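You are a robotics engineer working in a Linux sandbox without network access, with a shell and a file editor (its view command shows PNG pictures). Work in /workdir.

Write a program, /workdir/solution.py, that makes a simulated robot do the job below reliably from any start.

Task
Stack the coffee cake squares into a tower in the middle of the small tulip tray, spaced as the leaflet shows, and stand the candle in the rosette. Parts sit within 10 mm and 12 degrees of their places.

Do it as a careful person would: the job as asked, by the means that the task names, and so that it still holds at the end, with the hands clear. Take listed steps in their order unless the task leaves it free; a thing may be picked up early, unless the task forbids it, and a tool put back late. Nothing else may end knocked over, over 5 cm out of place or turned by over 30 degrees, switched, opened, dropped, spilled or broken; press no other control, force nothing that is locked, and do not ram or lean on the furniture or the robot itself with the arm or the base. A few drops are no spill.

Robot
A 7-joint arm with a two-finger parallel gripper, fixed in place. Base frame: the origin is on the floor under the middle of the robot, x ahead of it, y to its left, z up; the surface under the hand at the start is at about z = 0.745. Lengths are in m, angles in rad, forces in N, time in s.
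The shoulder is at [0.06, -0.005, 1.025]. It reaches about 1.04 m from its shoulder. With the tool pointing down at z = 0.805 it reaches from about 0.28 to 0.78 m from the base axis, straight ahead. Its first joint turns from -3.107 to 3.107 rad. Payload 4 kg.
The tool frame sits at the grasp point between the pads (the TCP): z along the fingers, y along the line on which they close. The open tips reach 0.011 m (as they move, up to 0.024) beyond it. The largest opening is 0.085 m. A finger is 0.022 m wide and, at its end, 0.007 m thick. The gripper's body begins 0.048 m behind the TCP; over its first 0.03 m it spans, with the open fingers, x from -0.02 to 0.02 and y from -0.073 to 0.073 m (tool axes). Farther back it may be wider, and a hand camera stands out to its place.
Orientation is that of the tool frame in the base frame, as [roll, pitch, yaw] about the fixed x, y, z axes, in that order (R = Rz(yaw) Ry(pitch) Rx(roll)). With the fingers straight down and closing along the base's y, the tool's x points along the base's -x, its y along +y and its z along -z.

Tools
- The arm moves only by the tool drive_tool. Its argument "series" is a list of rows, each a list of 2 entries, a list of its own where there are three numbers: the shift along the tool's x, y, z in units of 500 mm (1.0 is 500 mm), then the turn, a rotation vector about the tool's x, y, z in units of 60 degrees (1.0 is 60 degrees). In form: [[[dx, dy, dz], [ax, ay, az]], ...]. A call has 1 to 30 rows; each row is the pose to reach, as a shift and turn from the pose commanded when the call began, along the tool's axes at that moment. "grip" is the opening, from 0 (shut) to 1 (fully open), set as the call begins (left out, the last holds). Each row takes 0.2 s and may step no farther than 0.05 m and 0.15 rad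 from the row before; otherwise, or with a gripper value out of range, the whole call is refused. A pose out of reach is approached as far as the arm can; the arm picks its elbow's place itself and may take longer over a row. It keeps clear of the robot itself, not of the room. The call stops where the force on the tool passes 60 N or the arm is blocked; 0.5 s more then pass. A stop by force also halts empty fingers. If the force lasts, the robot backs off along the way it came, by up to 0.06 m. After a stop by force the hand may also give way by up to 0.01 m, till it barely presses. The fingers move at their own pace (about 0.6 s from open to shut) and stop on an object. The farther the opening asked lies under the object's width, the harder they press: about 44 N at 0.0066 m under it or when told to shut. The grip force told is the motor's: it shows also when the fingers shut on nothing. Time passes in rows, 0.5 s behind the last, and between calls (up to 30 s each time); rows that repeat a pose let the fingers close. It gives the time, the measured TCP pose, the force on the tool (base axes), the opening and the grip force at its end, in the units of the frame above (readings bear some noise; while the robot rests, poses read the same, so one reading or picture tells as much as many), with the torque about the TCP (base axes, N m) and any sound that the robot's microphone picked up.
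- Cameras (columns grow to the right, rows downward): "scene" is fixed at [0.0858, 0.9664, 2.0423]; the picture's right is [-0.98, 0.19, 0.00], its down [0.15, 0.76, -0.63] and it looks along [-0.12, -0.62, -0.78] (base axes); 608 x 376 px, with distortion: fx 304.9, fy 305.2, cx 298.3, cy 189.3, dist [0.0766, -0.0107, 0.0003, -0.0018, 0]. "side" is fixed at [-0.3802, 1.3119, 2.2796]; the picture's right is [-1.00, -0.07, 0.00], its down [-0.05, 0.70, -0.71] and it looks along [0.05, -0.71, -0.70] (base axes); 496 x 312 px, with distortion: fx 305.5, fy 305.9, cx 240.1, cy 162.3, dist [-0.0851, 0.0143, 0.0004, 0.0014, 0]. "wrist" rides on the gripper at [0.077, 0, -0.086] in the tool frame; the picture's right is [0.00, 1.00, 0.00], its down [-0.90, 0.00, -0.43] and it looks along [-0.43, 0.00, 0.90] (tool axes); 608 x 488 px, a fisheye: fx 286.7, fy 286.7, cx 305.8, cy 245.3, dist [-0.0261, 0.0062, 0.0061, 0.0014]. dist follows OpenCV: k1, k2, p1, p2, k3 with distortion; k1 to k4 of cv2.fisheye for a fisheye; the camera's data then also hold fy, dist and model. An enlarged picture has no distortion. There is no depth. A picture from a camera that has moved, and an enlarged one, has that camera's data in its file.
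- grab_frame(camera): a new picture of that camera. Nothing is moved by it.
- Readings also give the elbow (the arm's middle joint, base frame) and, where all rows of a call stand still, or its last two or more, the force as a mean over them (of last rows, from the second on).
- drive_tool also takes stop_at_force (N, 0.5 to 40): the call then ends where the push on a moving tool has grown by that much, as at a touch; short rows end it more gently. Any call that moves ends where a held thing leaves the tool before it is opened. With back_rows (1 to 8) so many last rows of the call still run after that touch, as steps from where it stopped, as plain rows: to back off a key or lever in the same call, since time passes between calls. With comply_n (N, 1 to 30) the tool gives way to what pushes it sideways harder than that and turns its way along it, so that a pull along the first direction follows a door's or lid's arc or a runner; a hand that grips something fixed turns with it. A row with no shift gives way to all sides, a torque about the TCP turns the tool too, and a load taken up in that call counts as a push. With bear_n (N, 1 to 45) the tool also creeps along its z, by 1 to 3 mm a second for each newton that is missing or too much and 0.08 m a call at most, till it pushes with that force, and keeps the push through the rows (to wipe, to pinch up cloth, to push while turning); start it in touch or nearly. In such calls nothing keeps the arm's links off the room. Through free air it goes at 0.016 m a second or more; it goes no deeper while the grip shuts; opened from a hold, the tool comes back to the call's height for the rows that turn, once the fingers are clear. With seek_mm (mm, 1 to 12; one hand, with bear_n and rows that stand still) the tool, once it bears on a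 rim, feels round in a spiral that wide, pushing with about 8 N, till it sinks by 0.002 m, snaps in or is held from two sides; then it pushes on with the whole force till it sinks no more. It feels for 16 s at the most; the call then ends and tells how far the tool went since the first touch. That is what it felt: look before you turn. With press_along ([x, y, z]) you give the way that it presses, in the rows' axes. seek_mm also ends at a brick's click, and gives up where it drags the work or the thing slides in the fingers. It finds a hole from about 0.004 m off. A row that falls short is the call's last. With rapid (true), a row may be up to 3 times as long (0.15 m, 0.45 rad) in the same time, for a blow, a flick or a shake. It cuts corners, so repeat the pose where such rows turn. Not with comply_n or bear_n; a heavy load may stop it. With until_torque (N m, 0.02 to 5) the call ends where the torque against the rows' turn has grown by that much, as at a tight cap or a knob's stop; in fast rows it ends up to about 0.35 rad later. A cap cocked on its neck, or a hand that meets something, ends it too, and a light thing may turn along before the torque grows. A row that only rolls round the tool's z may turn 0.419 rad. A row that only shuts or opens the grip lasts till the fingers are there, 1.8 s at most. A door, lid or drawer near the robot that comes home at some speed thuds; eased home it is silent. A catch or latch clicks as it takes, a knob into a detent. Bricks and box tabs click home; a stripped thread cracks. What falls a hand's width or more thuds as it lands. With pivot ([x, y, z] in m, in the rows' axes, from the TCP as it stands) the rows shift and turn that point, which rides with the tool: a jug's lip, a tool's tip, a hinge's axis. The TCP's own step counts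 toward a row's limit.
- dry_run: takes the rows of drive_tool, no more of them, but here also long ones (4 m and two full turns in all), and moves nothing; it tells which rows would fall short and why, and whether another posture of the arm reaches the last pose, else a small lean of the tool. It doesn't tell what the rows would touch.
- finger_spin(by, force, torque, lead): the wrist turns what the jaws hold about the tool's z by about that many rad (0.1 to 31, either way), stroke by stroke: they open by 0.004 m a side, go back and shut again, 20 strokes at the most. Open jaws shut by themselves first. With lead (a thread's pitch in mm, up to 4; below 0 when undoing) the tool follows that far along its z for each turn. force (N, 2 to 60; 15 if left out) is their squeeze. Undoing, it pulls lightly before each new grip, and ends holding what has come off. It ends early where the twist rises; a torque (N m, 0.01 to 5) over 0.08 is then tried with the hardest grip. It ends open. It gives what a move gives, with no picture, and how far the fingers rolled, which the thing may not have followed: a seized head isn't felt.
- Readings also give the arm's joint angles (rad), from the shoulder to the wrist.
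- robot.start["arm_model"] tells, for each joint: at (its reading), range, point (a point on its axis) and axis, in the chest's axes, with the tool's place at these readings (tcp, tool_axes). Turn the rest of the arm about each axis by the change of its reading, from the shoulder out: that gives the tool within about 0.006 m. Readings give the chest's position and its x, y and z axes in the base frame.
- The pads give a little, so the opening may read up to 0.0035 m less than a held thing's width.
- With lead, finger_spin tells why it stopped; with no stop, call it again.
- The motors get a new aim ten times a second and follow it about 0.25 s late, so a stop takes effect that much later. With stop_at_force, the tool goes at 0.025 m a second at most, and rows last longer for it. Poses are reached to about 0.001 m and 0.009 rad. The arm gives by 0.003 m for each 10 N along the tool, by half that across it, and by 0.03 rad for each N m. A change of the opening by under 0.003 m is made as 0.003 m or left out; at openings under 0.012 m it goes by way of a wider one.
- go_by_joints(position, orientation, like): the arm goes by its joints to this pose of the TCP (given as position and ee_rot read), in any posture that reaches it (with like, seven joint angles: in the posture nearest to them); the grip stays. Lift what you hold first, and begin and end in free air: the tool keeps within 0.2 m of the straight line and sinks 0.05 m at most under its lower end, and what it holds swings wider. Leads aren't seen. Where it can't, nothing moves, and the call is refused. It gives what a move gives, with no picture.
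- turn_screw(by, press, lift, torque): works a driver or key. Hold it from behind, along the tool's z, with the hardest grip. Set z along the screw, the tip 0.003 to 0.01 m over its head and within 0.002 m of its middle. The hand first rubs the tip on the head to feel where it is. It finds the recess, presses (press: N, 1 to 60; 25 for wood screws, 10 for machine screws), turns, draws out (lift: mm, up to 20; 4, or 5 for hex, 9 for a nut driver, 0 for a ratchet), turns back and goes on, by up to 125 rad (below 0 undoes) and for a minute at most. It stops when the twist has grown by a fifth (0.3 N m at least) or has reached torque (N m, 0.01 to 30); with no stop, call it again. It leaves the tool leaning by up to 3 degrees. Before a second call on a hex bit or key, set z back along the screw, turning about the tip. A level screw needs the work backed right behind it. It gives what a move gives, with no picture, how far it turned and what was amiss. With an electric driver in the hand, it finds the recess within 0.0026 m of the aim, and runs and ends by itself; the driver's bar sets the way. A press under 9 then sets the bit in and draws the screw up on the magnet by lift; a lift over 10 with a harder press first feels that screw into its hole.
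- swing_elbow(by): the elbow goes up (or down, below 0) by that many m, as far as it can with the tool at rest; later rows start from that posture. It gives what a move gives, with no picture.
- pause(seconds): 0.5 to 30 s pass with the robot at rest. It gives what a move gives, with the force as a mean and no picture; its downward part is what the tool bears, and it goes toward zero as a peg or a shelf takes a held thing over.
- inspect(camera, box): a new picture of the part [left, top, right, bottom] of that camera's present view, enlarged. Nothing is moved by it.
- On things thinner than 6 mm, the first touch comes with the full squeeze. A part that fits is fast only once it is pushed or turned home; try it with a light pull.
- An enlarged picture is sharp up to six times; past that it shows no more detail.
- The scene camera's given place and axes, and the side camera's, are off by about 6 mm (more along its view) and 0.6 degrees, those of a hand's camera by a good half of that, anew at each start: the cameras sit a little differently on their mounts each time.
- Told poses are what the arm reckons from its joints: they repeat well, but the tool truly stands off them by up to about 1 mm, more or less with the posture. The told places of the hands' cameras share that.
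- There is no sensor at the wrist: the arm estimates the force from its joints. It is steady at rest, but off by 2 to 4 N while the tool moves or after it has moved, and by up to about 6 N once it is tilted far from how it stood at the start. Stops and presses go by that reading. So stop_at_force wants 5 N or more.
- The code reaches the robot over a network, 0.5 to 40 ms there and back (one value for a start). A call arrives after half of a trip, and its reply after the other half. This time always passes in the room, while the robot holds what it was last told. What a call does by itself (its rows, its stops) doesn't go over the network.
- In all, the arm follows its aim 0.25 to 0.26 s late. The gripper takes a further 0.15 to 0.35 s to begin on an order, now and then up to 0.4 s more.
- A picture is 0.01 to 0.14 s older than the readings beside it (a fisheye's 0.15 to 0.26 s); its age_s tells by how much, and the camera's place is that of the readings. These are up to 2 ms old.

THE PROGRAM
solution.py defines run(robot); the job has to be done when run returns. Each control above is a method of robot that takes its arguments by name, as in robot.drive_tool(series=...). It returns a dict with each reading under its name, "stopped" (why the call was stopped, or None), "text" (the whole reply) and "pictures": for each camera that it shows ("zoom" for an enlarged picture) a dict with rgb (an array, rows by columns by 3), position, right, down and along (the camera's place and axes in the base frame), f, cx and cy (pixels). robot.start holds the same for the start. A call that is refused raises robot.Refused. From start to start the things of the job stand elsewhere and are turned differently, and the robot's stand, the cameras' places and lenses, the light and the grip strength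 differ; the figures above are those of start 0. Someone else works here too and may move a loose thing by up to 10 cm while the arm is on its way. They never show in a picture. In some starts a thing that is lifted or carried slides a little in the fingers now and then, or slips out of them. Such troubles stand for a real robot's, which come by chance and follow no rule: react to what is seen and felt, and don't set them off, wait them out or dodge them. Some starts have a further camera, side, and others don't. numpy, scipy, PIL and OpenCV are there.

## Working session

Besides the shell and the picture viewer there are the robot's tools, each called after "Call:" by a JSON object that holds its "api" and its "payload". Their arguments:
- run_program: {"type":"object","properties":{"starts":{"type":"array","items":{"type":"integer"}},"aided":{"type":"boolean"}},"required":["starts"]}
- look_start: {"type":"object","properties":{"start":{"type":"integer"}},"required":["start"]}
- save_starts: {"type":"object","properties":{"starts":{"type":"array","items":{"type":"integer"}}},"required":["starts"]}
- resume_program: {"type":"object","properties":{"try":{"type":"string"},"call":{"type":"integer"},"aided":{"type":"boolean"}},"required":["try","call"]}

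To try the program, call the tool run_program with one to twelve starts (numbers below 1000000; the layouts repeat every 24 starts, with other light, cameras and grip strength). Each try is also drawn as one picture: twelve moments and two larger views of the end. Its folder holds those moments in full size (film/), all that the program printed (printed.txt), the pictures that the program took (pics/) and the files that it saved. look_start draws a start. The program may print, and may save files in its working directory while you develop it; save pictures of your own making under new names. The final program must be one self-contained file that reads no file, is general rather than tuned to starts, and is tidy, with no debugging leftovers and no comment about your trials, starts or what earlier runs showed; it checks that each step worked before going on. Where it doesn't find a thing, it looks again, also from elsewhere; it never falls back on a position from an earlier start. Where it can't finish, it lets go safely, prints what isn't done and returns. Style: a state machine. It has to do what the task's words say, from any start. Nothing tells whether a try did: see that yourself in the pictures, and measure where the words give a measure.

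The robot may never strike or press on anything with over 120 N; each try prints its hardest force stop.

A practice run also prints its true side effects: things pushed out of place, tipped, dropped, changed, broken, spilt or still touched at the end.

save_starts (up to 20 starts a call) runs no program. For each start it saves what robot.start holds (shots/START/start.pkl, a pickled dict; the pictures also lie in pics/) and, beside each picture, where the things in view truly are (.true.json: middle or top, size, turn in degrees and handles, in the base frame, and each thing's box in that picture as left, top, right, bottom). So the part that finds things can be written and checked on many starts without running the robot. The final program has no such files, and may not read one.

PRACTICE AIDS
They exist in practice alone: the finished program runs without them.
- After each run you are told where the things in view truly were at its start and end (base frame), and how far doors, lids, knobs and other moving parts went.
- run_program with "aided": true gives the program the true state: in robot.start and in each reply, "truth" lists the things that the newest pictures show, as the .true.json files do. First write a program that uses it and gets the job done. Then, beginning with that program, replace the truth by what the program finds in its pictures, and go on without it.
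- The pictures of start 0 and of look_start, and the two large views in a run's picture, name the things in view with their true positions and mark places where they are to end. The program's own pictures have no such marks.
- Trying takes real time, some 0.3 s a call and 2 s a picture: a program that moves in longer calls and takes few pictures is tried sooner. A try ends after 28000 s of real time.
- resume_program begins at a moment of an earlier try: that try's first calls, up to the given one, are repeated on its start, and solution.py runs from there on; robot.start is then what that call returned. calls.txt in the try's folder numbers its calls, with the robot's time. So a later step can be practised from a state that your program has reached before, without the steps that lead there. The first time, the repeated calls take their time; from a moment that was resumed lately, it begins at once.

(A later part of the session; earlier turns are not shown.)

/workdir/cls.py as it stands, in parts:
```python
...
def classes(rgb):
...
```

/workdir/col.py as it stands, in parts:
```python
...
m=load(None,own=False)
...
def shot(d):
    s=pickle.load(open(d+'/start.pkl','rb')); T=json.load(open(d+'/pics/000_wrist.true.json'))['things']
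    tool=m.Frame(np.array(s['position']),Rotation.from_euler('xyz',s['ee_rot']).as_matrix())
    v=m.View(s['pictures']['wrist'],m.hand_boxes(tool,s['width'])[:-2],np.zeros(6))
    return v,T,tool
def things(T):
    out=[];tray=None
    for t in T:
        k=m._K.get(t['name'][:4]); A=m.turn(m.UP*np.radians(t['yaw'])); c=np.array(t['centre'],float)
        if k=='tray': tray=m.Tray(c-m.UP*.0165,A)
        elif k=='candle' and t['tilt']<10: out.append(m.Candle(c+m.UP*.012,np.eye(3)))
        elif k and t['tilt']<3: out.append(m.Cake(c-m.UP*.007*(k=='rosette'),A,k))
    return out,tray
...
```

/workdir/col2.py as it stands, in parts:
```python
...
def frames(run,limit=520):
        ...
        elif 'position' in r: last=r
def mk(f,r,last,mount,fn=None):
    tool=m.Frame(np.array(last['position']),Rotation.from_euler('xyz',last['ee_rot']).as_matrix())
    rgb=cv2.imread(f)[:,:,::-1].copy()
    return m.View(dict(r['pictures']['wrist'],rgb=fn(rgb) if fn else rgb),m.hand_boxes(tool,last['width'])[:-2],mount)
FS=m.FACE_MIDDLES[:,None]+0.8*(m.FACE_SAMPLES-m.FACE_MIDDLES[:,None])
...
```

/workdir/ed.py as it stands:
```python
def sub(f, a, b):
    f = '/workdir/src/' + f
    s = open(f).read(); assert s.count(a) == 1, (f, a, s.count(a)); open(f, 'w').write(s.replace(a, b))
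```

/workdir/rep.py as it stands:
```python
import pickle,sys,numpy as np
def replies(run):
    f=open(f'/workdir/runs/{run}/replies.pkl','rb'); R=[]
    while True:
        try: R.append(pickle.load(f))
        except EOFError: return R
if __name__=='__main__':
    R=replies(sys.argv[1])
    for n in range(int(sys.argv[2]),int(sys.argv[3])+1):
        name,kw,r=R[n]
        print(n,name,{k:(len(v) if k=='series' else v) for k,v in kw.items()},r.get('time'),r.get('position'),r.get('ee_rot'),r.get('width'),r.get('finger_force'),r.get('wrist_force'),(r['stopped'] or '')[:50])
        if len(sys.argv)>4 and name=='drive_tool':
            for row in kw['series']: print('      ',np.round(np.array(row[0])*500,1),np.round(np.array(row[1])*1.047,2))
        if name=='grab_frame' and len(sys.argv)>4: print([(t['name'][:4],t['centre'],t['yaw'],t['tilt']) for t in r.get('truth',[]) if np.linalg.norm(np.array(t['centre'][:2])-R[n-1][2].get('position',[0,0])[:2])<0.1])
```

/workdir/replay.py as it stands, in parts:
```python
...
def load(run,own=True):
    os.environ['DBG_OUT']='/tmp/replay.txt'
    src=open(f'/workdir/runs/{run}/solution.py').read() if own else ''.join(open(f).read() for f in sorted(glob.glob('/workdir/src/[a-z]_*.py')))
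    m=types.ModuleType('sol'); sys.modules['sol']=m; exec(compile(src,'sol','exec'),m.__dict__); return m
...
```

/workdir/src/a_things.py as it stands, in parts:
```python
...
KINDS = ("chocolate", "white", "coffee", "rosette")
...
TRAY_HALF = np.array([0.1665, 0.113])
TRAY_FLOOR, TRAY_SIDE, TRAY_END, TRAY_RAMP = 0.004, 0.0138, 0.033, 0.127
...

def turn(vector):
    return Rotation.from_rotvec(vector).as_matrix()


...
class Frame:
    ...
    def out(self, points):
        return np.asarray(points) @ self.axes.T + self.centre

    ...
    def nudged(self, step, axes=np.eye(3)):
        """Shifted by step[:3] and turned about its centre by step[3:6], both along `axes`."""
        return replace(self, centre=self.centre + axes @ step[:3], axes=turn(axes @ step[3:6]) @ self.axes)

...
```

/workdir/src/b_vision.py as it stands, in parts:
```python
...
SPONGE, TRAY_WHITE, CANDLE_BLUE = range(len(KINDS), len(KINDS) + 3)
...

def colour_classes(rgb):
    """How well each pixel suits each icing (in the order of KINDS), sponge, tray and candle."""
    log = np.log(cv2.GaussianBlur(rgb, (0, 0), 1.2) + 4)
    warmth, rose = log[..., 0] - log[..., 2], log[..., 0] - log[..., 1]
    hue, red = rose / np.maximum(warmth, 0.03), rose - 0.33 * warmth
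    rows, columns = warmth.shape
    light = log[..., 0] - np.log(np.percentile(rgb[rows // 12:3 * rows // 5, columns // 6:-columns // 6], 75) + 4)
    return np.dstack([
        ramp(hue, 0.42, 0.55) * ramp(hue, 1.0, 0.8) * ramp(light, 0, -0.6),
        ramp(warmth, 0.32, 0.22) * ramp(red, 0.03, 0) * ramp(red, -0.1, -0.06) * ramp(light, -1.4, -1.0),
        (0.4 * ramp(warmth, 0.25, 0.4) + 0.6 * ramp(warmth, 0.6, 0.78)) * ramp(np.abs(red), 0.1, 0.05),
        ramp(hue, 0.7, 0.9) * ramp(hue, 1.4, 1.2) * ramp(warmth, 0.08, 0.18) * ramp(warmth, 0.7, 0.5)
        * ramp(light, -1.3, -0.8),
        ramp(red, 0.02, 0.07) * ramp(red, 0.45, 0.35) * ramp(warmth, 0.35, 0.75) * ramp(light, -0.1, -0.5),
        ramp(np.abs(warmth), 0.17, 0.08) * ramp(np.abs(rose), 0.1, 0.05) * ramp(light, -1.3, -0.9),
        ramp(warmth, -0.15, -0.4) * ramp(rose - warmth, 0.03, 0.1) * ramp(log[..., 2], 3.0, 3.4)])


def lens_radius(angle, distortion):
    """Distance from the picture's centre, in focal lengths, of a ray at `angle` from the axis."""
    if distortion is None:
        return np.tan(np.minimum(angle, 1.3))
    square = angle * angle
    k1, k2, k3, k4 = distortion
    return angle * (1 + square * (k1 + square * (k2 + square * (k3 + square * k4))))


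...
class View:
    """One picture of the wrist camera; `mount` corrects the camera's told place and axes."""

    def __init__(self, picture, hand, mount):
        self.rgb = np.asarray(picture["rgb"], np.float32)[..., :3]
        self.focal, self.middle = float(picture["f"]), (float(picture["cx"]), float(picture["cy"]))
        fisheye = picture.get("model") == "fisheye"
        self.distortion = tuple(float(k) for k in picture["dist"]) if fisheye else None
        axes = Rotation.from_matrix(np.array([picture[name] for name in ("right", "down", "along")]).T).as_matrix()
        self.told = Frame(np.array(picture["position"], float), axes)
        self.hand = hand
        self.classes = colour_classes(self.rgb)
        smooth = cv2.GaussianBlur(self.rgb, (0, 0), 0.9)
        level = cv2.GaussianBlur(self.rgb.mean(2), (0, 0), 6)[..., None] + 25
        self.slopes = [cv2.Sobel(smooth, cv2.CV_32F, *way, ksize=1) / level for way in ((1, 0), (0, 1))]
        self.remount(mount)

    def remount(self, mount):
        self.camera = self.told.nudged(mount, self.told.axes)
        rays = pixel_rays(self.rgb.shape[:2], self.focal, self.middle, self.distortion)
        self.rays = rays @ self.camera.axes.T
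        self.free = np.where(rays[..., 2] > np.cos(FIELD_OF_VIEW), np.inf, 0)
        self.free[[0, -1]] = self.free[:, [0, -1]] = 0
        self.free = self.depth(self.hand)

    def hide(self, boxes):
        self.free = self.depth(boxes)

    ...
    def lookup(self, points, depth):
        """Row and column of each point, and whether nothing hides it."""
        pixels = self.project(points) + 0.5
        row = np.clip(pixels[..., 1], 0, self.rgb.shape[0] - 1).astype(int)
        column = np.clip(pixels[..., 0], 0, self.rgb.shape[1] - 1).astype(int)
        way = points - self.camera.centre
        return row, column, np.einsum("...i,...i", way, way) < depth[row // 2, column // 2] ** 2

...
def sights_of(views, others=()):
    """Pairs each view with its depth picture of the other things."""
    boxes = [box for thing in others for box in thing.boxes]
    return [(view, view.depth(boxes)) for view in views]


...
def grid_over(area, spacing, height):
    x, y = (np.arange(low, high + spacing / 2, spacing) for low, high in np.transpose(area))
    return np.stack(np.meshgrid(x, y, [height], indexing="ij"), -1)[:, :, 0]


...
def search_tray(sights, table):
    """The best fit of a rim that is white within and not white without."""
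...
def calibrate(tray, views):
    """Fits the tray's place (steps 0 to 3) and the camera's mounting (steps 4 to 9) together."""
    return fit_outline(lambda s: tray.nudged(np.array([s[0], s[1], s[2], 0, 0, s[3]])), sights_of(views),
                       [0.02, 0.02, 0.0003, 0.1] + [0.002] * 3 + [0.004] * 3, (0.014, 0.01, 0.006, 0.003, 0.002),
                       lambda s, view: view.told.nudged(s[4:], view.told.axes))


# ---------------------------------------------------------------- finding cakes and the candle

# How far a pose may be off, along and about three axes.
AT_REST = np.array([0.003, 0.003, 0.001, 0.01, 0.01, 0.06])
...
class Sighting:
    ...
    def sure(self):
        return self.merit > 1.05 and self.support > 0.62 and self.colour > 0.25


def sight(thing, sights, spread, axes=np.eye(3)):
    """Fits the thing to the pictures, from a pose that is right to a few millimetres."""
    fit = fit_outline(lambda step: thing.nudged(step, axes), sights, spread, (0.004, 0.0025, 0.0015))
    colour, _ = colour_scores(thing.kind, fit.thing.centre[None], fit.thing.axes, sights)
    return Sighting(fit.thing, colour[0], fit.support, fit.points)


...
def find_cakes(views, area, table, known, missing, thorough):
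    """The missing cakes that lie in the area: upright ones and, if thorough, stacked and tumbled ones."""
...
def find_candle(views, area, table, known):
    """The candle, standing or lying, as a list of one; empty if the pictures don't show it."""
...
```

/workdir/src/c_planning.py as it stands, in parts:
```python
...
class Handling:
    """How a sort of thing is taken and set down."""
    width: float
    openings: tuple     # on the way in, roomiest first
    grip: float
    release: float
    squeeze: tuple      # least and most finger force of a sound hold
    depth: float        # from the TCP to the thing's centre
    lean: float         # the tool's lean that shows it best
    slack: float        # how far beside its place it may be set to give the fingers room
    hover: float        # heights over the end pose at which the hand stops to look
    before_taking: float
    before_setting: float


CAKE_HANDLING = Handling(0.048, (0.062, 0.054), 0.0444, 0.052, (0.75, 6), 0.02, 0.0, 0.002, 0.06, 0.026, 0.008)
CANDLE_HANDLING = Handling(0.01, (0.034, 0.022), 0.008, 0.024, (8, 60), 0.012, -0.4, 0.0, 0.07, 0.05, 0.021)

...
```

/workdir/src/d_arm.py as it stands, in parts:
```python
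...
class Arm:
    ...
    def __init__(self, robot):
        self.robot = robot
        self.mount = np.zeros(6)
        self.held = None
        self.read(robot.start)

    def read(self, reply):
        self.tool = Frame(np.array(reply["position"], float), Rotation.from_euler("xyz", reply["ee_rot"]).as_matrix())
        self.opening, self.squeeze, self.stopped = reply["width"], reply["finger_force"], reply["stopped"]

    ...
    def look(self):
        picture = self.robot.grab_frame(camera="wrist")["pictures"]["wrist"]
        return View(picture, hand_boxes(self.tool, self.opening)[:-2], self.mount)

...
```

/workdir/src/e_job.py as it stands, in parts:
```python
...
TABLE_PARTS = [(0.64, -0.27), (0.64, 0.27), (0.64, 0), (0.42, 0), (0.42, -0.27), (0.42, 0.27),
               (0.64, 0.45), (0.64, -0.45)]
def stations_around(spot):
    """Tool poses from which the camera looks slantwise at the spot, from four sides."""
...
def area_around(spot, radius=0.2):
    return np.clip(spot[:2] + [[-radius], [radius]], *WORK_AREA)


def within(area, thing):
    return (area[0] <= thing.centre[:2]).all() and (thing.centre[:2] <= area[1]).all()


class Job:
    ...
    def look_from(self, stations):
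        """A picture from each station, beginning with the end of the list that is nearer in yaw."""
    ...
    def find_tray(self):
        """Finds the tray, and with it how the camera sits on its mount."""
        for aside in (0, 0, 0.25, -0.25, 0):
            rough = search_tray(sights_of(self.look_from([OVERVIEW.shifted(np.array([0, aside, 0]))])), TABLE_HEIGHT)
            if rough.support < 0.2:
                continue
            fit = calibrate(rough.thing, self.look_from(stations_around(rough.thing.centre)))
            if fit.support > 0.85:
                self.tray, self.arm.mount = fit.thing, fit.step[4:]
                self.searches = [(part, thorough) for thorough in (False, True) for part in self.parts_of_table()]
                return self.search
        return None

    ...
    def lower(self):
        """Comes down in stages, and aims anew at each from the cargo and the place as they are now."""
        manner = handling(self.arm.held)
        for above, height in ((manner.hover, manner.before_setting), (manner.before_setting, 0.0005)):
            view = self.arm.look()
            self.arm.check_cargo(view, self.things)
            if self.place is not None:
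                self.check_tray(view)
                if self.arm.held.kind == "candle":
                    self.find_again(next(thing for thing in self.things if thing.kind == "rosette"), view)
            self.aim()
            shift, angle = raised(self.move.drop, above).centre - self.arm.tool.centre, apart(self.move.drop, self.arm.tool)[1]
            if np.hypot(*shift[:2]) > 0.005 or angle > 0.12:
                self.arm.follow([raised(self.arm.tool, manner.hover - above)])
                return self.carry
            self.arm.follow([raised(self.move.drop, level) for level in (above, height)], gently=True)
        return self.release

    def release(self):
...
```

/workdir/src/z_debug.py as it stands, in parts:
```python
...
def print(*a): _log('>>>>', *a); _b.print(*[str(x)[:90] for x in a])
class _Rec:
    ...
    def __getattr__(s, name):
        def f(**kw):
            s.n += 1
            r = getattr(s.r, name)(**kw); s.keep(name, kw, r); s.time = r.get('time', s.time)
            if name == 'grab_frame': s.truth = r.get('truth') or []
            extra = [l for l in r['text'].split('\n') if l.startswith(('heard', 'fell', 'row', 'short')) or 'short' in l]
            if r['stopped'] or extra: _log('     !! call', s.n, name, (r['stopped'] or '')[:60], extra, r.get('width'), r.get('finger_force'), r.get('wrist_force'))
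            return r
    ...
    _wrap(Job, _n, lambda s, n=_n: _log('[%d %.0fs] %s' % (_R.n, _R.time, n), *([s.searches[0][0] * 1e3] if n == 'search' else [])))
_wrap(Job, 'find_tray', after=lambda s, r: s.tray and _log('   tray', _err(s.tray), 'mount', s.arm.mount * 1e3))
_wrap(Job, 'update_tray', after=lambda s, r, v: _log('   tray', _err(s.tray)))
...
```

View /workdir/v/a.png

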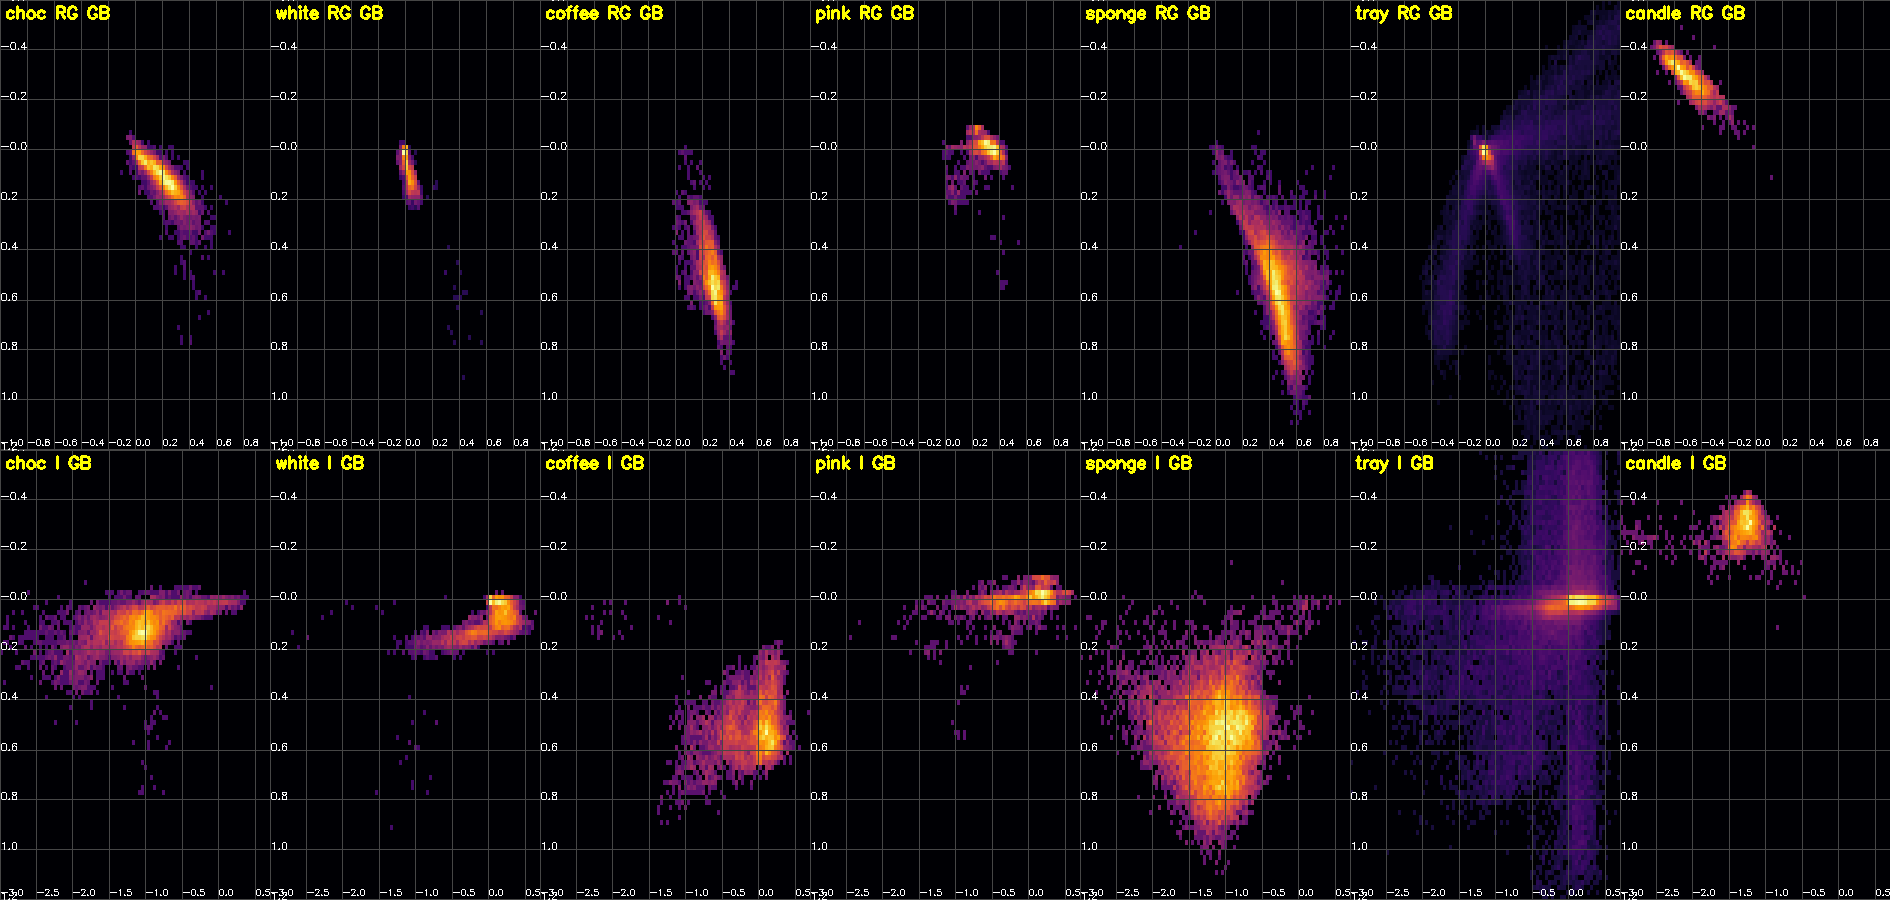

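```bash
cd /workdir && cat > px.py <<'E'
import numpy as np
np.set_printoptions(precision=2,suppress=True,linewidth=200)
S=np.load('samples.npy'); rid,n,cls,ref=S[:,:4].T; rgb=S[:,4:7].copy()
def ramp(v,a,b): return np.clip((v-a)/(b-a),0,1)
L=np.log(rgb+4); W=np.ones_like(rgb)
for r in np.unique(rid):
    t=(rid==r)&(cls==5)&(np.ptp(L,axis=1)<.25)&(rgb.min(1)>60)&(n<14)&(rgb.max(1)<245)
    if t.sum()>5: w=np.median(rgb[t]/rgb[t].mean(1,keepdims=True),axis=0); W[rid==r]=w
def old(rgb,ref,W):
    log=np.log(rgb+4); warmth, rose = log[..., 0] - log[..., 2], log[..., 0] - log[..., 1]
    hue, red = rose / np.maximum(warmth, 0.03), rose - 0.33 * warmth; light=log[:,0]-np.log(ref+4)
    return np.stack([
        ramp(hue, 0.42, 0.55) * ramp(hue, 1.0, 0.8) * ramp(light, 0, -0.6),
        ramp(warmth, 0.32, 0.22) * ramp(red, 0.03, 0) * ramp(red, -0.1, -0.06) * ramp(light, -1.4, -1.0),
        (0.4 * ramp(warmth, 0.25, 0.4) + 0.6 * ramp(warmth, 0.6, 0.78)) * ramp(np.abs(red), 0.1, 0.05),
        ramp(hue, 0.7, 0.9) * ramp(hue, 1.4, 1.2) * ramp(warmth, 0.08, 0.18) * ramp(warmth, 0.7, 0.5)* ramp(light, -1.3, -0.8),
        ramp(red, 0.02, 0.07) * ramp(red, 0.45, 0.35) * ramp(warmth, 0.35, 0.75) * ramp(light, -0.1, -0.5),
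        ramp(np.abs(warmth), 0.17, 0.08) * ramp(np.abs(rose), 0.1, 0.05) * ramp(light, -1.3, -0.9),
        ramp(warmth, -0.15, -0.4) * ramp(rose - warmth, 0.03, 0.1) * ramp(log[..., 2], 3.0, 3.4)],-1)
def band(v,a,b,c,d): return ramp(v,a,b)*ramp(v,d,c)
def new(rgb,ref,W):
    clipped=ramp(rgb[:,0],240,252)
    log=np.log(np.minimum(rgb/W,255/W.max(1,keepdims=True))+4)
    red,yellow=log[:,0]-log[:,1],log[:,1]-log[:,2]; light=log[:,0]-np.log(ref+4)
    orange=red-0.5*yellow
    return np.stack([
        band(yellow-0.55*red,-0.16,-0.08,0.06,0.15)*ramp(red,-0.04,0.04)*ramp(light,0,-0.6),
        band(yellow,-0.07,-0.03,0.19,0.26)*band(orange,-0.15,-0.09,0.01,0.05)*ramp(light,-1.4,-1.0),
        (0.4*ramp(yellow,0.17,0.26)+0.6*ramp(yellow+0.1*clipped,0.39,0.5))*band(orange+0.2*clipped*(orange<-0.05),-0.15,-0.08,0.07,0.14),
        band(red,0.05,0.14,0.5,0.65)*band(yellow,-0.15,-0.08,0.05,0.12)*ramp(light,-1.3,-0.8),
        band(orange,0.03,0.1,0.52,0.67)*ramp(red+yellow,0.35,0.7)*ramp(light,-0.1,-0.5),
        ramp(np.abs(red+yellow),0.23,0.13)*ramp(np.abs(red),0.15,0.09)*ramp(light,-1.3,-0.9),
        ramp(red+yellow,-0.15,-0.4)*ramp(yellow,-0.03,-0.1)*ramp(log[:,2],3.0,3.4)],-1)
names='choc white coffee pink sponge tray candle table'.split()
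if __name__=='__main__':
  for f in (old,new):
    C=f(rgb,ref,W); print(f.__name__)
    for k,nm in enumerate(names):
        per={r:C[(cls==k)&(rid==r),min(k,6)].mean() for r in np.unique(rid) if ((cls==k)&(rid==r)).sum()>=6}
        w=sorted(per,key=per.get)[:4]
        print('%7s'%nm,C[cls==k].mean(0),[(int(r),round(float(per[r]),2)) for r in w])
E
python px.py
```

```text
old
   choc [0.89 0.07 0.01 0.02 0.13 0.11 0.  ] [(11032, 0.68), (20, 0.8), (7, 0.81), (2, 0.82)]
  white [0.   0.94 0.   0.   0.   0.61 0.  ] [(11025, 0.47), (10011, 0.5), (11, 0.53), (11033, 0.58)]
 coffee [0.01 0.   0.81 0.   0.07 0.   0.  ] [(20, 0.58), (3, 0.61), (11066, 0.71), (10014, 0.73)]
   pink [0.06 0.02 0.   0.82 0.03 0.01 0.  ] [(20, 0.13), (11020, 0.43), (10019, 0.5), (11051, 0.53)]
 sponge [0.34 0.   0.07 0.   0.93 0.   0.  ] [(10011, 0.17), (11062, 0.17), (11024, 0.28), (11047, 0.29)]
   tray [0.03 0.6  0.02 0.03 0.01 0.66 0.  ] [(11039, 0.23), (11073, 0.31), (11054, 0.37), (11065, 0.37)]
 candle [0.   0.01 0.   0.   0.   0.   0.98] [(18, 0.91), (11001, 0.93), (11, 0.93), (8, 0.97)]
  table [0.   0.03 0.4  0.   0.01 0.02 0.  ] [(0, 0.0), (1, 0.0), (2, 0.0), (3, 0.0)]
new
   choc [0.93 0.05 0.   0.15 0.12 0.17 0.  ] [(10006, 0.09), (11032, 0.83), (5, 0.91), (12, 0.91)]
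  white [0.07 0.99 0.   0.   0.   0.89 0.  ] [(11063, 0.66), (11055, 0.67), (11069, 0.67), (10011, 0.69)]
 coffee [0.01 0.   0.79 0.   0.1  0.   0.  ] [(11069, 0.14), (11014, 0.21), (10020, 0.6), (11063, 0.67)]
   pink [0.02 0.02 0.   0.92 0.02 0.03 0.  ] [(11069, 0.36), (11020, 0.53), (10019, 0.54), (11051, 0.62)]
 sponge [0.09 0.   0.03 0.   0.95 0.   0.  ] [(10011, 0.17), (11062, 0.17), (11024, 0.29), (11039, 0.32)]
   tray [0.07 0.63 0.02 0.04 0.01 0.71 0.  ] [(11039, 0.26), (11073, 0.33), (10017, 0.41), (11065, 0.42)]
 candle [0.   0.   0.   0.   0.   0.   0.98] [(18, 0.92), (11, 0.95), (20, 0.96), (13, 0.97)]
  table [0.   0.03 0.38 0.   0.02 0.02 0.  ] [(0, 0.0), (1, 0.0), (2, 0.0), (3, 0.0)]
```

```bash
cd /workdir && cat > cand.py <<'E'
import sys,re,glob,numpy as np
from rep import replies
for run in sys.argv[1:]:
    run=run.split('/')[-1]
    try: t=open(f'runs/{run}/out.txt').read()
    except: continue
    R=replies(run)
    for x in re.finditer(r'held candl[^\n]*err (\[.*?\])[^\n]*\n[^\n]*\n\s*seen roset[^\n]*err (\[.*?\])[^\n]*\n\[(\d+) \d+s\] release(?:\n[^\n]*){4}',t):
        n=int(x.group(3))
        g=max(i for i in range(n+1) if R[i][0]=='grab_frame'); T=R[g][2]['truth']
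        zc=[q['centre'][2] for q in T if q['name'].startswith('birt')]; p0=R[g-1][2] if 'position' in R[g-1][2] else None
        print(run,x.group(1),x.group(2),'true z at end',zc and round(zc[0]+R[n][2]['position'][2]-p0['position'][2],4),'F',p0['wrist_force'],R[n][2]['wrist_force'],R[n+3][2]['wrist_force'], x.group(0).split('\n')[-1][-80:])
E
python cand.py runs/02[3-7]*
```

```text
023_start1 [2.2 3.  1. ] [ 1.3  2.4 -0.4] true z at end 0.8958 F [2.8, -0.5, 1.7] [3.2, 0.0, 6.0] [3.1, -0.3, 2.8]  -61 909] y-30 t1 err [1.4 3.1 1.1] y7 (true tilt 6) c0.91 s0.85 n48 misfit 0.26
023_start1 [ 3.6  0.1 -0.4] [ 1.  -0.1 -0.4] true z at end 0.8976 F [0.9, -0.4, 0.5] [1.9, -1.7, 0.6] [1.9, -1.6, 0.6]  -61 909] y-30 t1 err [1.  0.2 1.2] y4 (true tilt 6) c0.91 s0.82 n48 misfit 0.20
023_start12 [ 1.1 -2.3  1.2] [ 1.6 -2.3 -0. ] true z at end 0.8958 F [-0.9, -1.6, 1.2] [0.3, -1.4, 2.5] [0.2, -1.5, 2.2] 8 909] y30 t0 err [ 1.  -2.6 -0. ] y14 (true tilt 1) c0.91 s0.96 n47 misfit 0.09
023_start2 [ 1.3 -0.3  1.8] [ 1.  -0.1 -0.7] true z at end 0.895 F [0.6, -1.0, 2.0] [1.0, -1.3, 1.0] [0.7, -0.1, 3.3] 63 909] y29 t2 err [ 1.3 -1.4  1.3] y2 (true tilt 6) c0.91 s0.83 n48 misfit 0.31
023_start3 [2.7 0.3 0.8] [ 1.9  0.3 -0.2] true z at end 0.8963 F [-0.6, -1.0, 0.7] [0.2, -0.2, 0.7] [0.1, -0.3, 0.3]  35 909] y-30 t1 err [4.3 0.9 0.5] y-6 (true tilt 6) c0.84 s0.79 n47 misfit 0.55
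023_start5 [ 1.3 -1.7  0.6] [ 1.7 -1.5 -0.4] true z at end 0.8965 F [-0.2, 1.3, -0.8] [-0.2, 1.6, 1.2] [-0.1, 1.6, 1.2] 1 909] y-0 t1 err [ 2.3 -3.   1.1] y-7 (true tilt 6) c0.91 s0.84 n48 misfit 0.13
023_start6 [ 0.6 -0.6  0.5] [ 1.1 -1.9 -0.6] true z at end 0.8963 F [-1.1, -1.5, 2.9] [-0.8, 0.3, 2.1] [-1.2, -0.3, 1.7] 64 907] y30 t1 err [-0.2 -0.3 -1.6] y7 (true tilt 2) c0.91 s0.92 n48 misfit 0.10Traceback (most recent call last):
  File "/workdir/cand.py", line 7, in <module>
    R=replies(run)
  File "/workdir/rep.py", line 3, in replies
    f=open(f'/workdir/runs/{run}/replies.pkl','rb'); R=[]
FileNotFoundError: [Errno 2] No such file or directory: '/workdir/runs/024_start4/replies.pkl'
```

```bash
cd /workdir && python cand.py runs/02[67]* | cut -c1-250; python rep.py 027_start17 470 476; python rep.py 027_start17 484 495
```

```text
026_start11 [ 2.9 -1.9  0.7] [ 2.1 -1.5 -1.5] true z at end 0.8955 F [1.9, -1.3, -1.1] [-0.8, -0.3, 3.6] [-1.2, 0.3, -0.5] 62 909] y30 t1 err [ 1.4 -1.4  1.3] y0 (true tilt 6) c0.81 s0.83 n47 misfit 0.20
026_start14 [1.9 0.6 0.6] [ 1.8  0.4 -0.7] true z at end 0.8965 F [-1.3, 0.3, 0.1] [-1.0, 0.6, 1.5] [-1.0, 0.7, 0.9] 61 909] y30 t1 err [ 2.4  0.5 -0.2] y2 (true tilt 1) c0.91 s0.83 n48 misfit 0.11
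026_start7 [ 1.1  0.6 -1.2] [ 1.  -0.2 -1.5] true z at end 0.8971 F [-0.7, -1.0, -1.2] [0.9, -1.1, -1.3] [2.0, 0.4, -2.6]   41 908] y-30 t1 err [2.2 0.1 0.1] y7 (true tilt 6) c0.91 s0.81 n48 misfit 0.15
026_start8 [-0.1 -0.8  1. ] [ 0.9 -1.9 -0. ] true z at end 0.8963 F [-0.4, -0.4, 0.4] [-1.8, 0.4, 0.2] [-1.9, 0.3, 0.2] 0  910] y-1 t1 err [ 1.3 -2.8  1.6] y4 (true tilt 6) c0.91 s0.83 n48 misfit 0.26
026_start9 [ 0.7  0.9 -0.1] [ 1.6  0.6 -0.8] true z at end 0.8963 F [1.6, 0.0, 0.9] [0.3, -0.3, 1.3] [0.4, -0.3, 1.4] 144 908] y0 t0 err [ 4.2  2.1 -0.3] y1 (true tilt 6) c0.91 s0.83 n48 misfit 0.09
027_start13 [1.7 0.9 0.2] [ 1.4  1.3 -0.5] true z at end 0.8963 F [-2.4, -2.0, -1.4] [-1.6, -1.2, 1.4] [-1.8, -1.4, 0.6] 8 908] y-0 t1 err [-0.1 -0.6 -0.5] y-7 (true tilt 6) c0.91 s0.79 n48 misfit 0.12
027_start16 [ 0.9 -1.2 -0.1] [ 1.1 -1.3 -1.2] true z at end 0.8961 F [1.3, -0.9, 0.5] [0.6, -0.6, 1.1] [0.7, -0.5, 1.0] 64 908] y30 t0 err [ 1.7 -2.2 -1.2] y7 (true tilt 1) c0.91 s0.92 n48 misfit 0.15
027_start17 [ 3.2 -0.7  2.1] [ 1.4  0.  -0.8] true z at end 0.8939 F [1.1, 0.4, 1.7] [2.2, -0.2, 2.8] [2.1, -0.6, 0.9]  908] y30 t1 err [ 5.2 -0.9  0.3] y-13 (true tilt 6) c0.91 s0.83 n48 misfit 0.05
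027_start18 [ 3.2 -1.5  0.5] [ 1.8 -1.  -0.9] true z at end 0.8958 F [0.5, 0.2, 1.0] [0.2, -0.5, 2.6] [0.1, -0.3, 0.7] 8 908] y-30 t1 err [ 2.7 -0.8 -0.7] y1 (true tilt 1) c0.91 s0.90 n48 misfit 0.07
027_start19 [ 0.7  1.3 -0.2] [ 0.7  1.7 -1.5] true z at end 0.8962 F [-0.9, -1.1, 0.8] [-0.4, -0.7, 1.7] [0.2, -0.4, 1.3] 0 908] y30 t0 err [ 0.3  2.1 -1.4] y-7 (true tilt 2) c0.91 s0.83 n48 misfit 0.15
470 drive_tool {'series': 2} 617.9 [0.5879, 0.0264, 0.9875] [-3.138, 0.292, 0.194] 0.01 19.3 [1.6, -1.5, 0.9] 
471 grab_frame {'camera': 'wrist'} None None None None None None 
472 drive_tool {'series': 4, 'stop_at_force': 7.0} 620.9 [0.5875, 0.0274, 0.9396] [3.141, 0.309, 0.194] 0.01 19.7 [2.9, 1.3, 0.5] 
473 grab_frame {'camera': 'wrist'} None None None None None None 
474 drive_tool {'series': 3, 'stop_at_force': 7.0} 622.9 [0.5884, 0.0286, 0.921] [3.132, 0.312, 0.182] 0.01 19.5 [1.9, 0.5, 1.0] stopped in row 3: the force on the tool changed by
475 drive_tool {'series': 28} 629.0 [0.5678, 0.0496, 0.9656] [3.14, -0.049, 2.353] 0.01 18.7 [0.9, -0.8, -0.6] 
476 drive_tool {'series': 2} 629.9 [0.5667, 0.0497, 0.9643] [3.14, -0.047, 2.353] 0.01 19.2 [1.3, -0.4, 0.0] 
484 drive_tool {'series': 23} 647.8 [0.5847, 0.0253, 0.987] [3.133, 0.297, -0.339] 0.01 19.7 [0.8, -1.1, -0.3] 
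485 grab_frame {'camera': 'wrist'} None None None None None None 
486 drive_tool {'series': 4, 'stop_at_force': 7.0} 650.8 [0.5863, 0.0255, 0.9399] [3.138, 0.281, -0.337] 0.01 19.7 [1.1, 0.4, 1.7] 
487 grab_frame {'camera': 'wrist'} None None None None None None 
488 drive_tool {'series': 3, 'stop_at_force': 7.0} 652.7 [0.5882, 0.0247, 0.9218] [3.138, 0.281, -0.328] 0.01 19.6 [1.6, -0.3, 2.5] 
489 drive_tool {'series': 2, 'stop_at_force': 7.0} 653.6 [0.5874, 0.0247, 0.9198] [3.138, 0.281, -0.328] 0.01 19.1 [2.2, -0.2, 2.8] 
490 drive_tool {'series': 1, 'grip': 0.2823529411764706} 654.7 [0.5871, 0.0248, 0.9186] [3.138, 0.281, -0.328] 0.0241 0.2 [2.1, -0.6, 0.9] 
491 pause {'seconds': 0.5} 655.7 [0.5872, 0.0248, 0.9188] [3.138, 0.279, -0.328] 0.0241 0.1 [2.1, -0.5, 0.9] 
492 pause {'seconds': 0.5} 656.7 [0.5872, 0.0248, 0.9188] [3.138, 0.281, -0.328] 0.0241 0.1 [2.1, -0.6, 0.9] 
493 pause {'seconds': 0.5} 657.7 [0.5872, 0.0248, 0.9188] [3.138, 0.281, -0.328] 0.0241 0.0 [2.0, -0.6, 0.9] 
494 drive_tool {'series': 5} 659.2 [0.5872, 0.0247, 0.9889] [3.138, 0.279, -0.328] 0.0241 0.1 [1.4, 1.2, -2.0] 
495 grab_frame {'camera': 'wrist'} None None None None None None 
```

```bash
cd /workdir && cp -r src src_bak1 && python - <<'E'
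from ed import sub
s=open('src/b_vision.py').read()
a=s.index('def colour_classes'); b=s.index('def lens_radius')
s=s[:a]+'''def colour_classes(rgb, white):
    """How well each pixel suits each icing (in the order of KINDS), sponge, tray and candle."""
    smooth = cv2.GaussianBlur(rgb, (0, 0), 1.2)
    log = np.log(np.minimum(smooth / white, 255 / white.max()) + 4)
    red, yellow = log[..., 0] - log[..., 1], log[..., 1] - log[..., 2]
    warmth, orange, glare = red + yellow, red - 0.5 * yellow, ramp(smooth[..., 0], 240, 252)
    rows, columns = red.shape
    light = log[..., 0] - np.log(np.percentile(rgb[rows // 12:3 * rows // 5, columns // 6:-columns // 6], 75) + 4)
    return np.dstack([
        band(yellow - 0.55 * red, -0.16, -0.08, 0.06, 0.15) * ramp(red, -0.04, 0.04) * ramp(light, 0, -0.6),
        band(yellow, -0.07, -0.03, 0.19, 0.26) * band(orange, -0.15, -0.09, 0.01, 0.05) * ramp(light, -1.4, -1.0),
        (0.4 * ramp(yellow, 0.17, 0.26) + 0.6 * ramp(yellow + 0.1 * glare, 0.39, 0.5))
        * ramp(orange + 0.2 * glare, -0.15, -0.08) * ramp(orange, 0.14, 0.07),
        band(red + 0.05 * glare, 0.07, 0.15, 0.5, 0.65) * band(yellow, -0.15, -0.08, 0.05, 0.12)
        * ramp(light, -1.3, -0.8),
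        band(orange, 0.03, 0.1, 0.52, 0.67) * ramp(warmth, 0.35, 0.7) * ramp(light, -0.1, -0.5),
        ramp(np.abs(warmth), 0.22, 0.12) * ramp(np.abs(red), 0.15, 0.09) * ramp(light, -1.3, -0.9),
        ramp(warmth, -0.15, -0.4) * ramp(yellow, -0.03, -0.1) * ramp(log[..., 2], 3.0, 3.4)])


'''+s[b:]
open('src/b_vision.py','w').write(s)
sub('a_things.py','''def turn(vector):''','''def band(value, rise, full, fall, zero):
    return ramp(value, rise, full) * ramp(value, zero, fall)


def turn(vector):''')
sub('b_vision.py','''    """One picture of the wrist camera; `mount` corrects the camera's told place and axes."""

    def __init__(self, picture, hand, mount):''','''    """One picture of the wrist camera; `mount` corrects its told place and axes, `white` its colour cast."""

    def __init__(self, picture, hand, mount, white):''')
sub('b_vision.py','''        self.hand = hand
        self.classes = colour_classes(self.rgb)
''','''        self.camera = self.told.nudged(mount, self.told.axes)
        self.classes = colour_classes(self.rgb, white)
''')
sub('b_vision.py','''        self.remount(mount)

    def remount(self, mount):
        self.camera = self.told.nudged(mount, self.told.axes)
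''','')
sub('b_vision.py','''        self.free = self.depth(self.hand)
''','''        self.hide(hand)
''')
sub('b_vision.py','''

# ---------------------------------------------------------------- finding cakes''','''

def colour_cast(tray, views):
    """The colour that the camera gives to the tray's plain white, where that is not overexposed."""
    floor = tray.out(grid_over(np.outer([-0.9, 0.9], TRAY_HALF), 0.004, TRAY_FLOOR))
    colours = [np.ones((10, 3))]
    for view in views:
        plain = cv2.erode(view.classes[..., TRAY_WHITE] * (view.rgb.max(2) < 248), np.ones((5, 5))) > 0.4
        row, column, seen = view.lookup(floor, view.free)
        colours.append(view.rgb[row, column][seen & plain[row, column]])
    colours = np.vstack(colours)
    return np.median(colours / colours.mean(1, keepdims=True), axis=0).astype(np.float32)


# ---------------------------------------------------------------- finding cakes''')
sub('b_vision.py','''        return self.merit > 1.05 and self.support > 0.62 and self.colour > 0.25''','''        outlined = self.support > 0.9 and self.points >= 36
        return self.merit > 1.05 and self.support > 0.62 and (self.colour > 0.25 or outlined)''')
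sub('d_arm.py','''        self.mount = np.zeros(6)
''','''        self.mount, self.white = np.zeros(6), np.ones(3, np.float32)
''')
sub('d_arm.py','[:-2], self.mount)','[:-2], self.mount, self.white)')
sub('e_job.py','''            fit = calibrate(rough.thing, self.look_from(stations_around(rough.thing.centre)))
            if fit.support > 0.85:
                self.tray, self.arm.mount = fit.thing, fit.step[4:]
''','''            views = self.look_from(stations_around(rough.thing.centre))
            fit = calibrate(rough.thing, views)
            if fit.support > 0.85:
                self.tray, self.arm.mount, self.arm.white = fit.thing, fit.step[4:], colour_cast(fit.thing, views)
''')
sub('e_job.py','and with it how the camera sits on its mount."""','and with it how the camera sits on its mount and tints its pictures."""')
sub('c_planning.py','''    before_setting: float

''','''    before_setting: float
    gap: float          # how far over its place it is let go

''')
sub('c_planning.py','''CAKE_HANDLING = Handling(0.048, (0.062, 0.054), 0.0444, 0.052, (0.75, 6), 0.02, 0.0, 0.002, 0.06, 0.026, 0.008)
CANDLE_HANDLING = Handling(0.01, (0.034, 0.022), 0.008, 0.024, (8, 60), 0.012, -0.4, 0.0, 0.07, 0.05, 0.021)''',
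'''CAKE_HANDLING = Handling(width=0.048, openings=(0.062, 0.054), grip=0.0444, release=0.052, squeeze=(0.75, 6),
                         depth=0.02, lean=0.0, slack=0.002,
                         hover=0.06, before_taking=0.026, before_setting=0.008, gap=0.0005)
CANDLE_HANDLING = Handling(width=0.01, openings=(0.034, 0.022), grip=0.008, release=0.024, squeeze=(8, 60),
                           depth=0.012, lean=-0.4, slack=0.0,
                           hover=0.07, before_taking=0.05, before_setting=0.021, gap=0.003)''')
sub('e_job.py','(manner.before_setting, 0.0005))','(manner.before_setting, manner.gap))')
sub('z_debug.py',"'mount', s.arm.mount * 1e3))","'mount', s.arm.mount * 1e3, 'white', s.arm.white * 100))")
sub('z_debug.py',"            s.n += 1\n","            s.n += 1\n            if s.n > 1000: raise SystemError('debug call limit')\n")
E
sed -i 's/\[:-2\],np.zeros(6))/[:-2],np.zeros(6),np.ones(3,np.float32))/' col.py
sed -i 's/def mk(f,r,last,mount,fn=None)/def mk(f,r,last,mount,fn=None,white=np.ones(3,np.float32))/; s/\[:-2\],mount)/[:-2],mount,white)/' col2.py
cat > aug.py <<'E'
"""aug.py RUN...: tray search, calibration and the two board searches under changed colours."""
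from col2 import *
import time,collections
np.set_printoptions(precision=2,suppress=True,linewidth=200)
rs=np.random.default_rng(0)
def tint(g,noise=0,blur=0):
    def f(rgb):
        x=rgb.astype(np.float32); sat=(x.min(2,keepdims=True)>250)
        x=np.where(sat&(max(g)>=1),255,x*np.array(g,np.float32))
        if blur: x=cv2.GaussianBlur(x,(0,0),blur)
        if noise: x=x+rs.normal(0,noise,x.shape)
        return np.clip(x,0,255).astype(np.uint8)
    return f
AUG=dict(none=None,cool=tint((.92,1,1.06)),warm=tint((1.08,1,.92)),green=tint((.97,1.03,.96)),mag=tint((1.03,.96,1.03),4),bright=tint((1.25,)*3),dark=tint((.6,)*3,3,.8))
def one(run,a):
    F=list(frames(run,70)); fn=AUG[a]; z=np.zeros(6)
    T=[t for fr in F[:13] for t in fr[2]['truth'] if 'yaw' in t]
    T=list({(t['name'],round(t['centre'][0],2),round(t['centre'][1],2)):t for t in T}.values()); th,tray=things(T)
    V=[mk(f,r,l,z,fn) for n,f,r,l,_ in F[:5]]
    rough=m.search_tray(m.sights_of(V[:1]),.745); fit=m.calibrate(rough.thing,V[1:]); w=m.colour_cast(fit.thing,V[1:])
    found=[]; ev=[]
    for k,part in ((5,m.TABLE_PARTS[0]),(9,m.TABLE_PARTS[1])):
        V=[mk(f,r,l,fit.step[4:],fn,w) for n,f,r,l,_ in F[k:k+4]]; area=m.area_around(np.array([part[0],fit.thing.centre[1]+part[1],0]))
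        miss=m.NEEDED-collections.Counter(t.kind for t in found)
        new=m.find_cakes(V,area,fit.thing.centre[2],found,miss,False); found+=new
        if miss['candle']: c=m.find_candle(V,area,.745,found); found+=c; new+=c
        for t in th:
            if m.within(area,t):
                s=m.sight(t,m.sights_of(V,[o for o in th if o is not t]),m.ANY_TILT); ev.append((s.colour,s.support,t.kind))
    bad=[(t.kind,t.centre) for t in found if min([np.linalg.norm(t.centre-o.centre) for o in th if o.kind==t.kind]+[1])>.006]
    lc=min(ev); ls=min(ev,key=lambda e:e[1])
    print(run,'%6s'%a,'tray %.2f %.2f'%(rough.support,fit.support),'%.0f'%(1e3*np.linalg.norm(fit.thing.centre-tray.centre)),np.log(w[:2]/w[1:]),'missing',dict(m.NEEDED-collections.Counter(t.kind for t in found)),'bad',bad,'low c %.2f %s s %.2f %s'%(lc[0],lc[2][:4],ls[1],ls[2][:4]),flush=True)
if __name__=='__main__':
    for run in sys.argv[2:]:
        for a in (AUG if sys.argv[1]=='all' else sys.argv[1].split(',')): one(run,a)
E
export OMP_NUM_THREADS=1 OPENBLAS_NUM_THREADS=1; (time python aug.py all 027_start20 026_start11 > /tmp/a1.txt 2>&1) 2>&1 | grep real & python aug.py all 023_start3 027_start13 > /tmp/a2.txt 2>&1; wait; cat /tmp/a1.txt /tmp/a2.txt
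```

```text
real	1m4.055s
027_start20   none tray 1.00 1.00 1 [-0.08 -0.03] missing {} bad [] low c 0.67 coff s 0.89 whit
027_start20   cool tray 0.72 0.99 1 [-0.01  0.1 ] missing {'chocolate': 5, 'white': 1, 'coffee': 4, 'rosette': 1} bad [] low c 0.03 rose s 0.90 whit
027_start20   warm tray 1.00 1.00 1 [-0.01  0.05] missing {} bad [] low c 0.67 coff s 0.91 cand
027_start20  green tray 1.00 1.00 1 [-0.02  0.05] missing {'chocolate': 1} bad [('white', array([ 0.57, -0.37,  0.77]))] low c 0.45 coff s 0.91 whit
027_start20    mag tray 1.00 0.99 1 [-0.01 -0.1 ] missing {} bad [] low c 0.64 coff s 0.88 whit
027_start20 bright tray 0.87 0.96 1 [-0.08 -0.03] missing {} bad [] low c 0.66 coff s 0.76 whit
027_start20   dark tray 1.00 0.99 1 [-0.02 -0.01] missing {} bad [] low c 0.46 coff s 0.87 whit
026_start11   none tray 0.56 0.99 1 [0.05 0.05] missing {} bad [] low c 0.73 coff s 0.89 cand
026_start11   cool tray 0.52 0.99 1 [-0.03 -0.01] missing {} bad [] low c 0.69 coff s 0.89 coff
026_start11   warm tray 0.53 0.99 1 [0. 0.] missing {'rosette': 1} bad [] low c 0.30 rose s 0.88 cand
026_start11  green tray 0.55 0.99 1 [-0.01  0.11] missing {} bad [] low c 0.71 coff s 0.89 coff
026_start11    mag tray 0.53 1.00 1 [ 0.11 -0.02] missing {} bad [] low c 0.73 coff s 0.88 cand
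026_start11 bright tray 0.52 0.99 1 [0.06 0.07] missing {} bad [] low c 0.78 coff s 0.90 whit
026_start11   dark tray 0.51 0.99 1 [0.04 0.04] missing {} bad [] low c 0.66 coff s 0.87 coff
023_start3   none tray 0.95 1.00 1 [0.01 0.04] missing {} bad [] low c 0.76 coff s 0.90 whit
023_start3   cool tray 0.91 1.00 1 [-0.08 -0.02] missing {} bad [] low c 0.62 coff s 0.89 whit
023_start3   warm tray 0.97 1.00 1 [0. 0.] missing {'coffee': 1} bad [] low c 0.70 rose s 0.91 rose
023_start3  green tray 0.96 1.00 1 [-0.05  0.11] missing {} bad [] low c 0.74 coff s 0.91 rose
023_start3    mag tray 0.92 1.00 1 [ 0.07 -0.03] missing {} bad [] low c 0.73 coff s 0.90 whit
023_start3 bright tray 0.49 0.94 2 [0.   0.04] missing {} bad [] low c 0.68 coff s 0.80 whit
023_start3   dark tray 0.92 1.00 1 [0.   0.01] missing {} bad [] low c 0.63 coff s 0.84 whit
027_start13   none tray 0.78 1.00 1 [-0.01 -0.01] missing {} bad [] low c 0.72 coff s 0.88 coff
027_start13   cool tray 0.76 1.00 1 [-0.09 -0.07] missing {} bad [] low c 0.70 coff s 0.89 coff
027_start13   warm tray 0.75 1.00 1 [0.06 0.07] missing {} bad [] low c 0.70 coff s 0.88 coff
027_start13  green tray 0.75 1.00 1 [-0.07  0.06] missing {} bad [] low c 0.72 coff s 0.88 coff
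027_start13    mag tray 0.78 1.00 1 [ 0.06 -0.08] missing {} bad [] low c 0.66 coff s 0.90 coff
027_start13 bright tray 0.85 1.00 1 [-0.01  0.  ] missing {} bad [] low c 0.75 coff s 0.89 coff
027_start13   dark tray 0.76 1.00 1 [-0.01 -0.01] missing {} bad [] low c 0.62 coff s 0.85 coff
```

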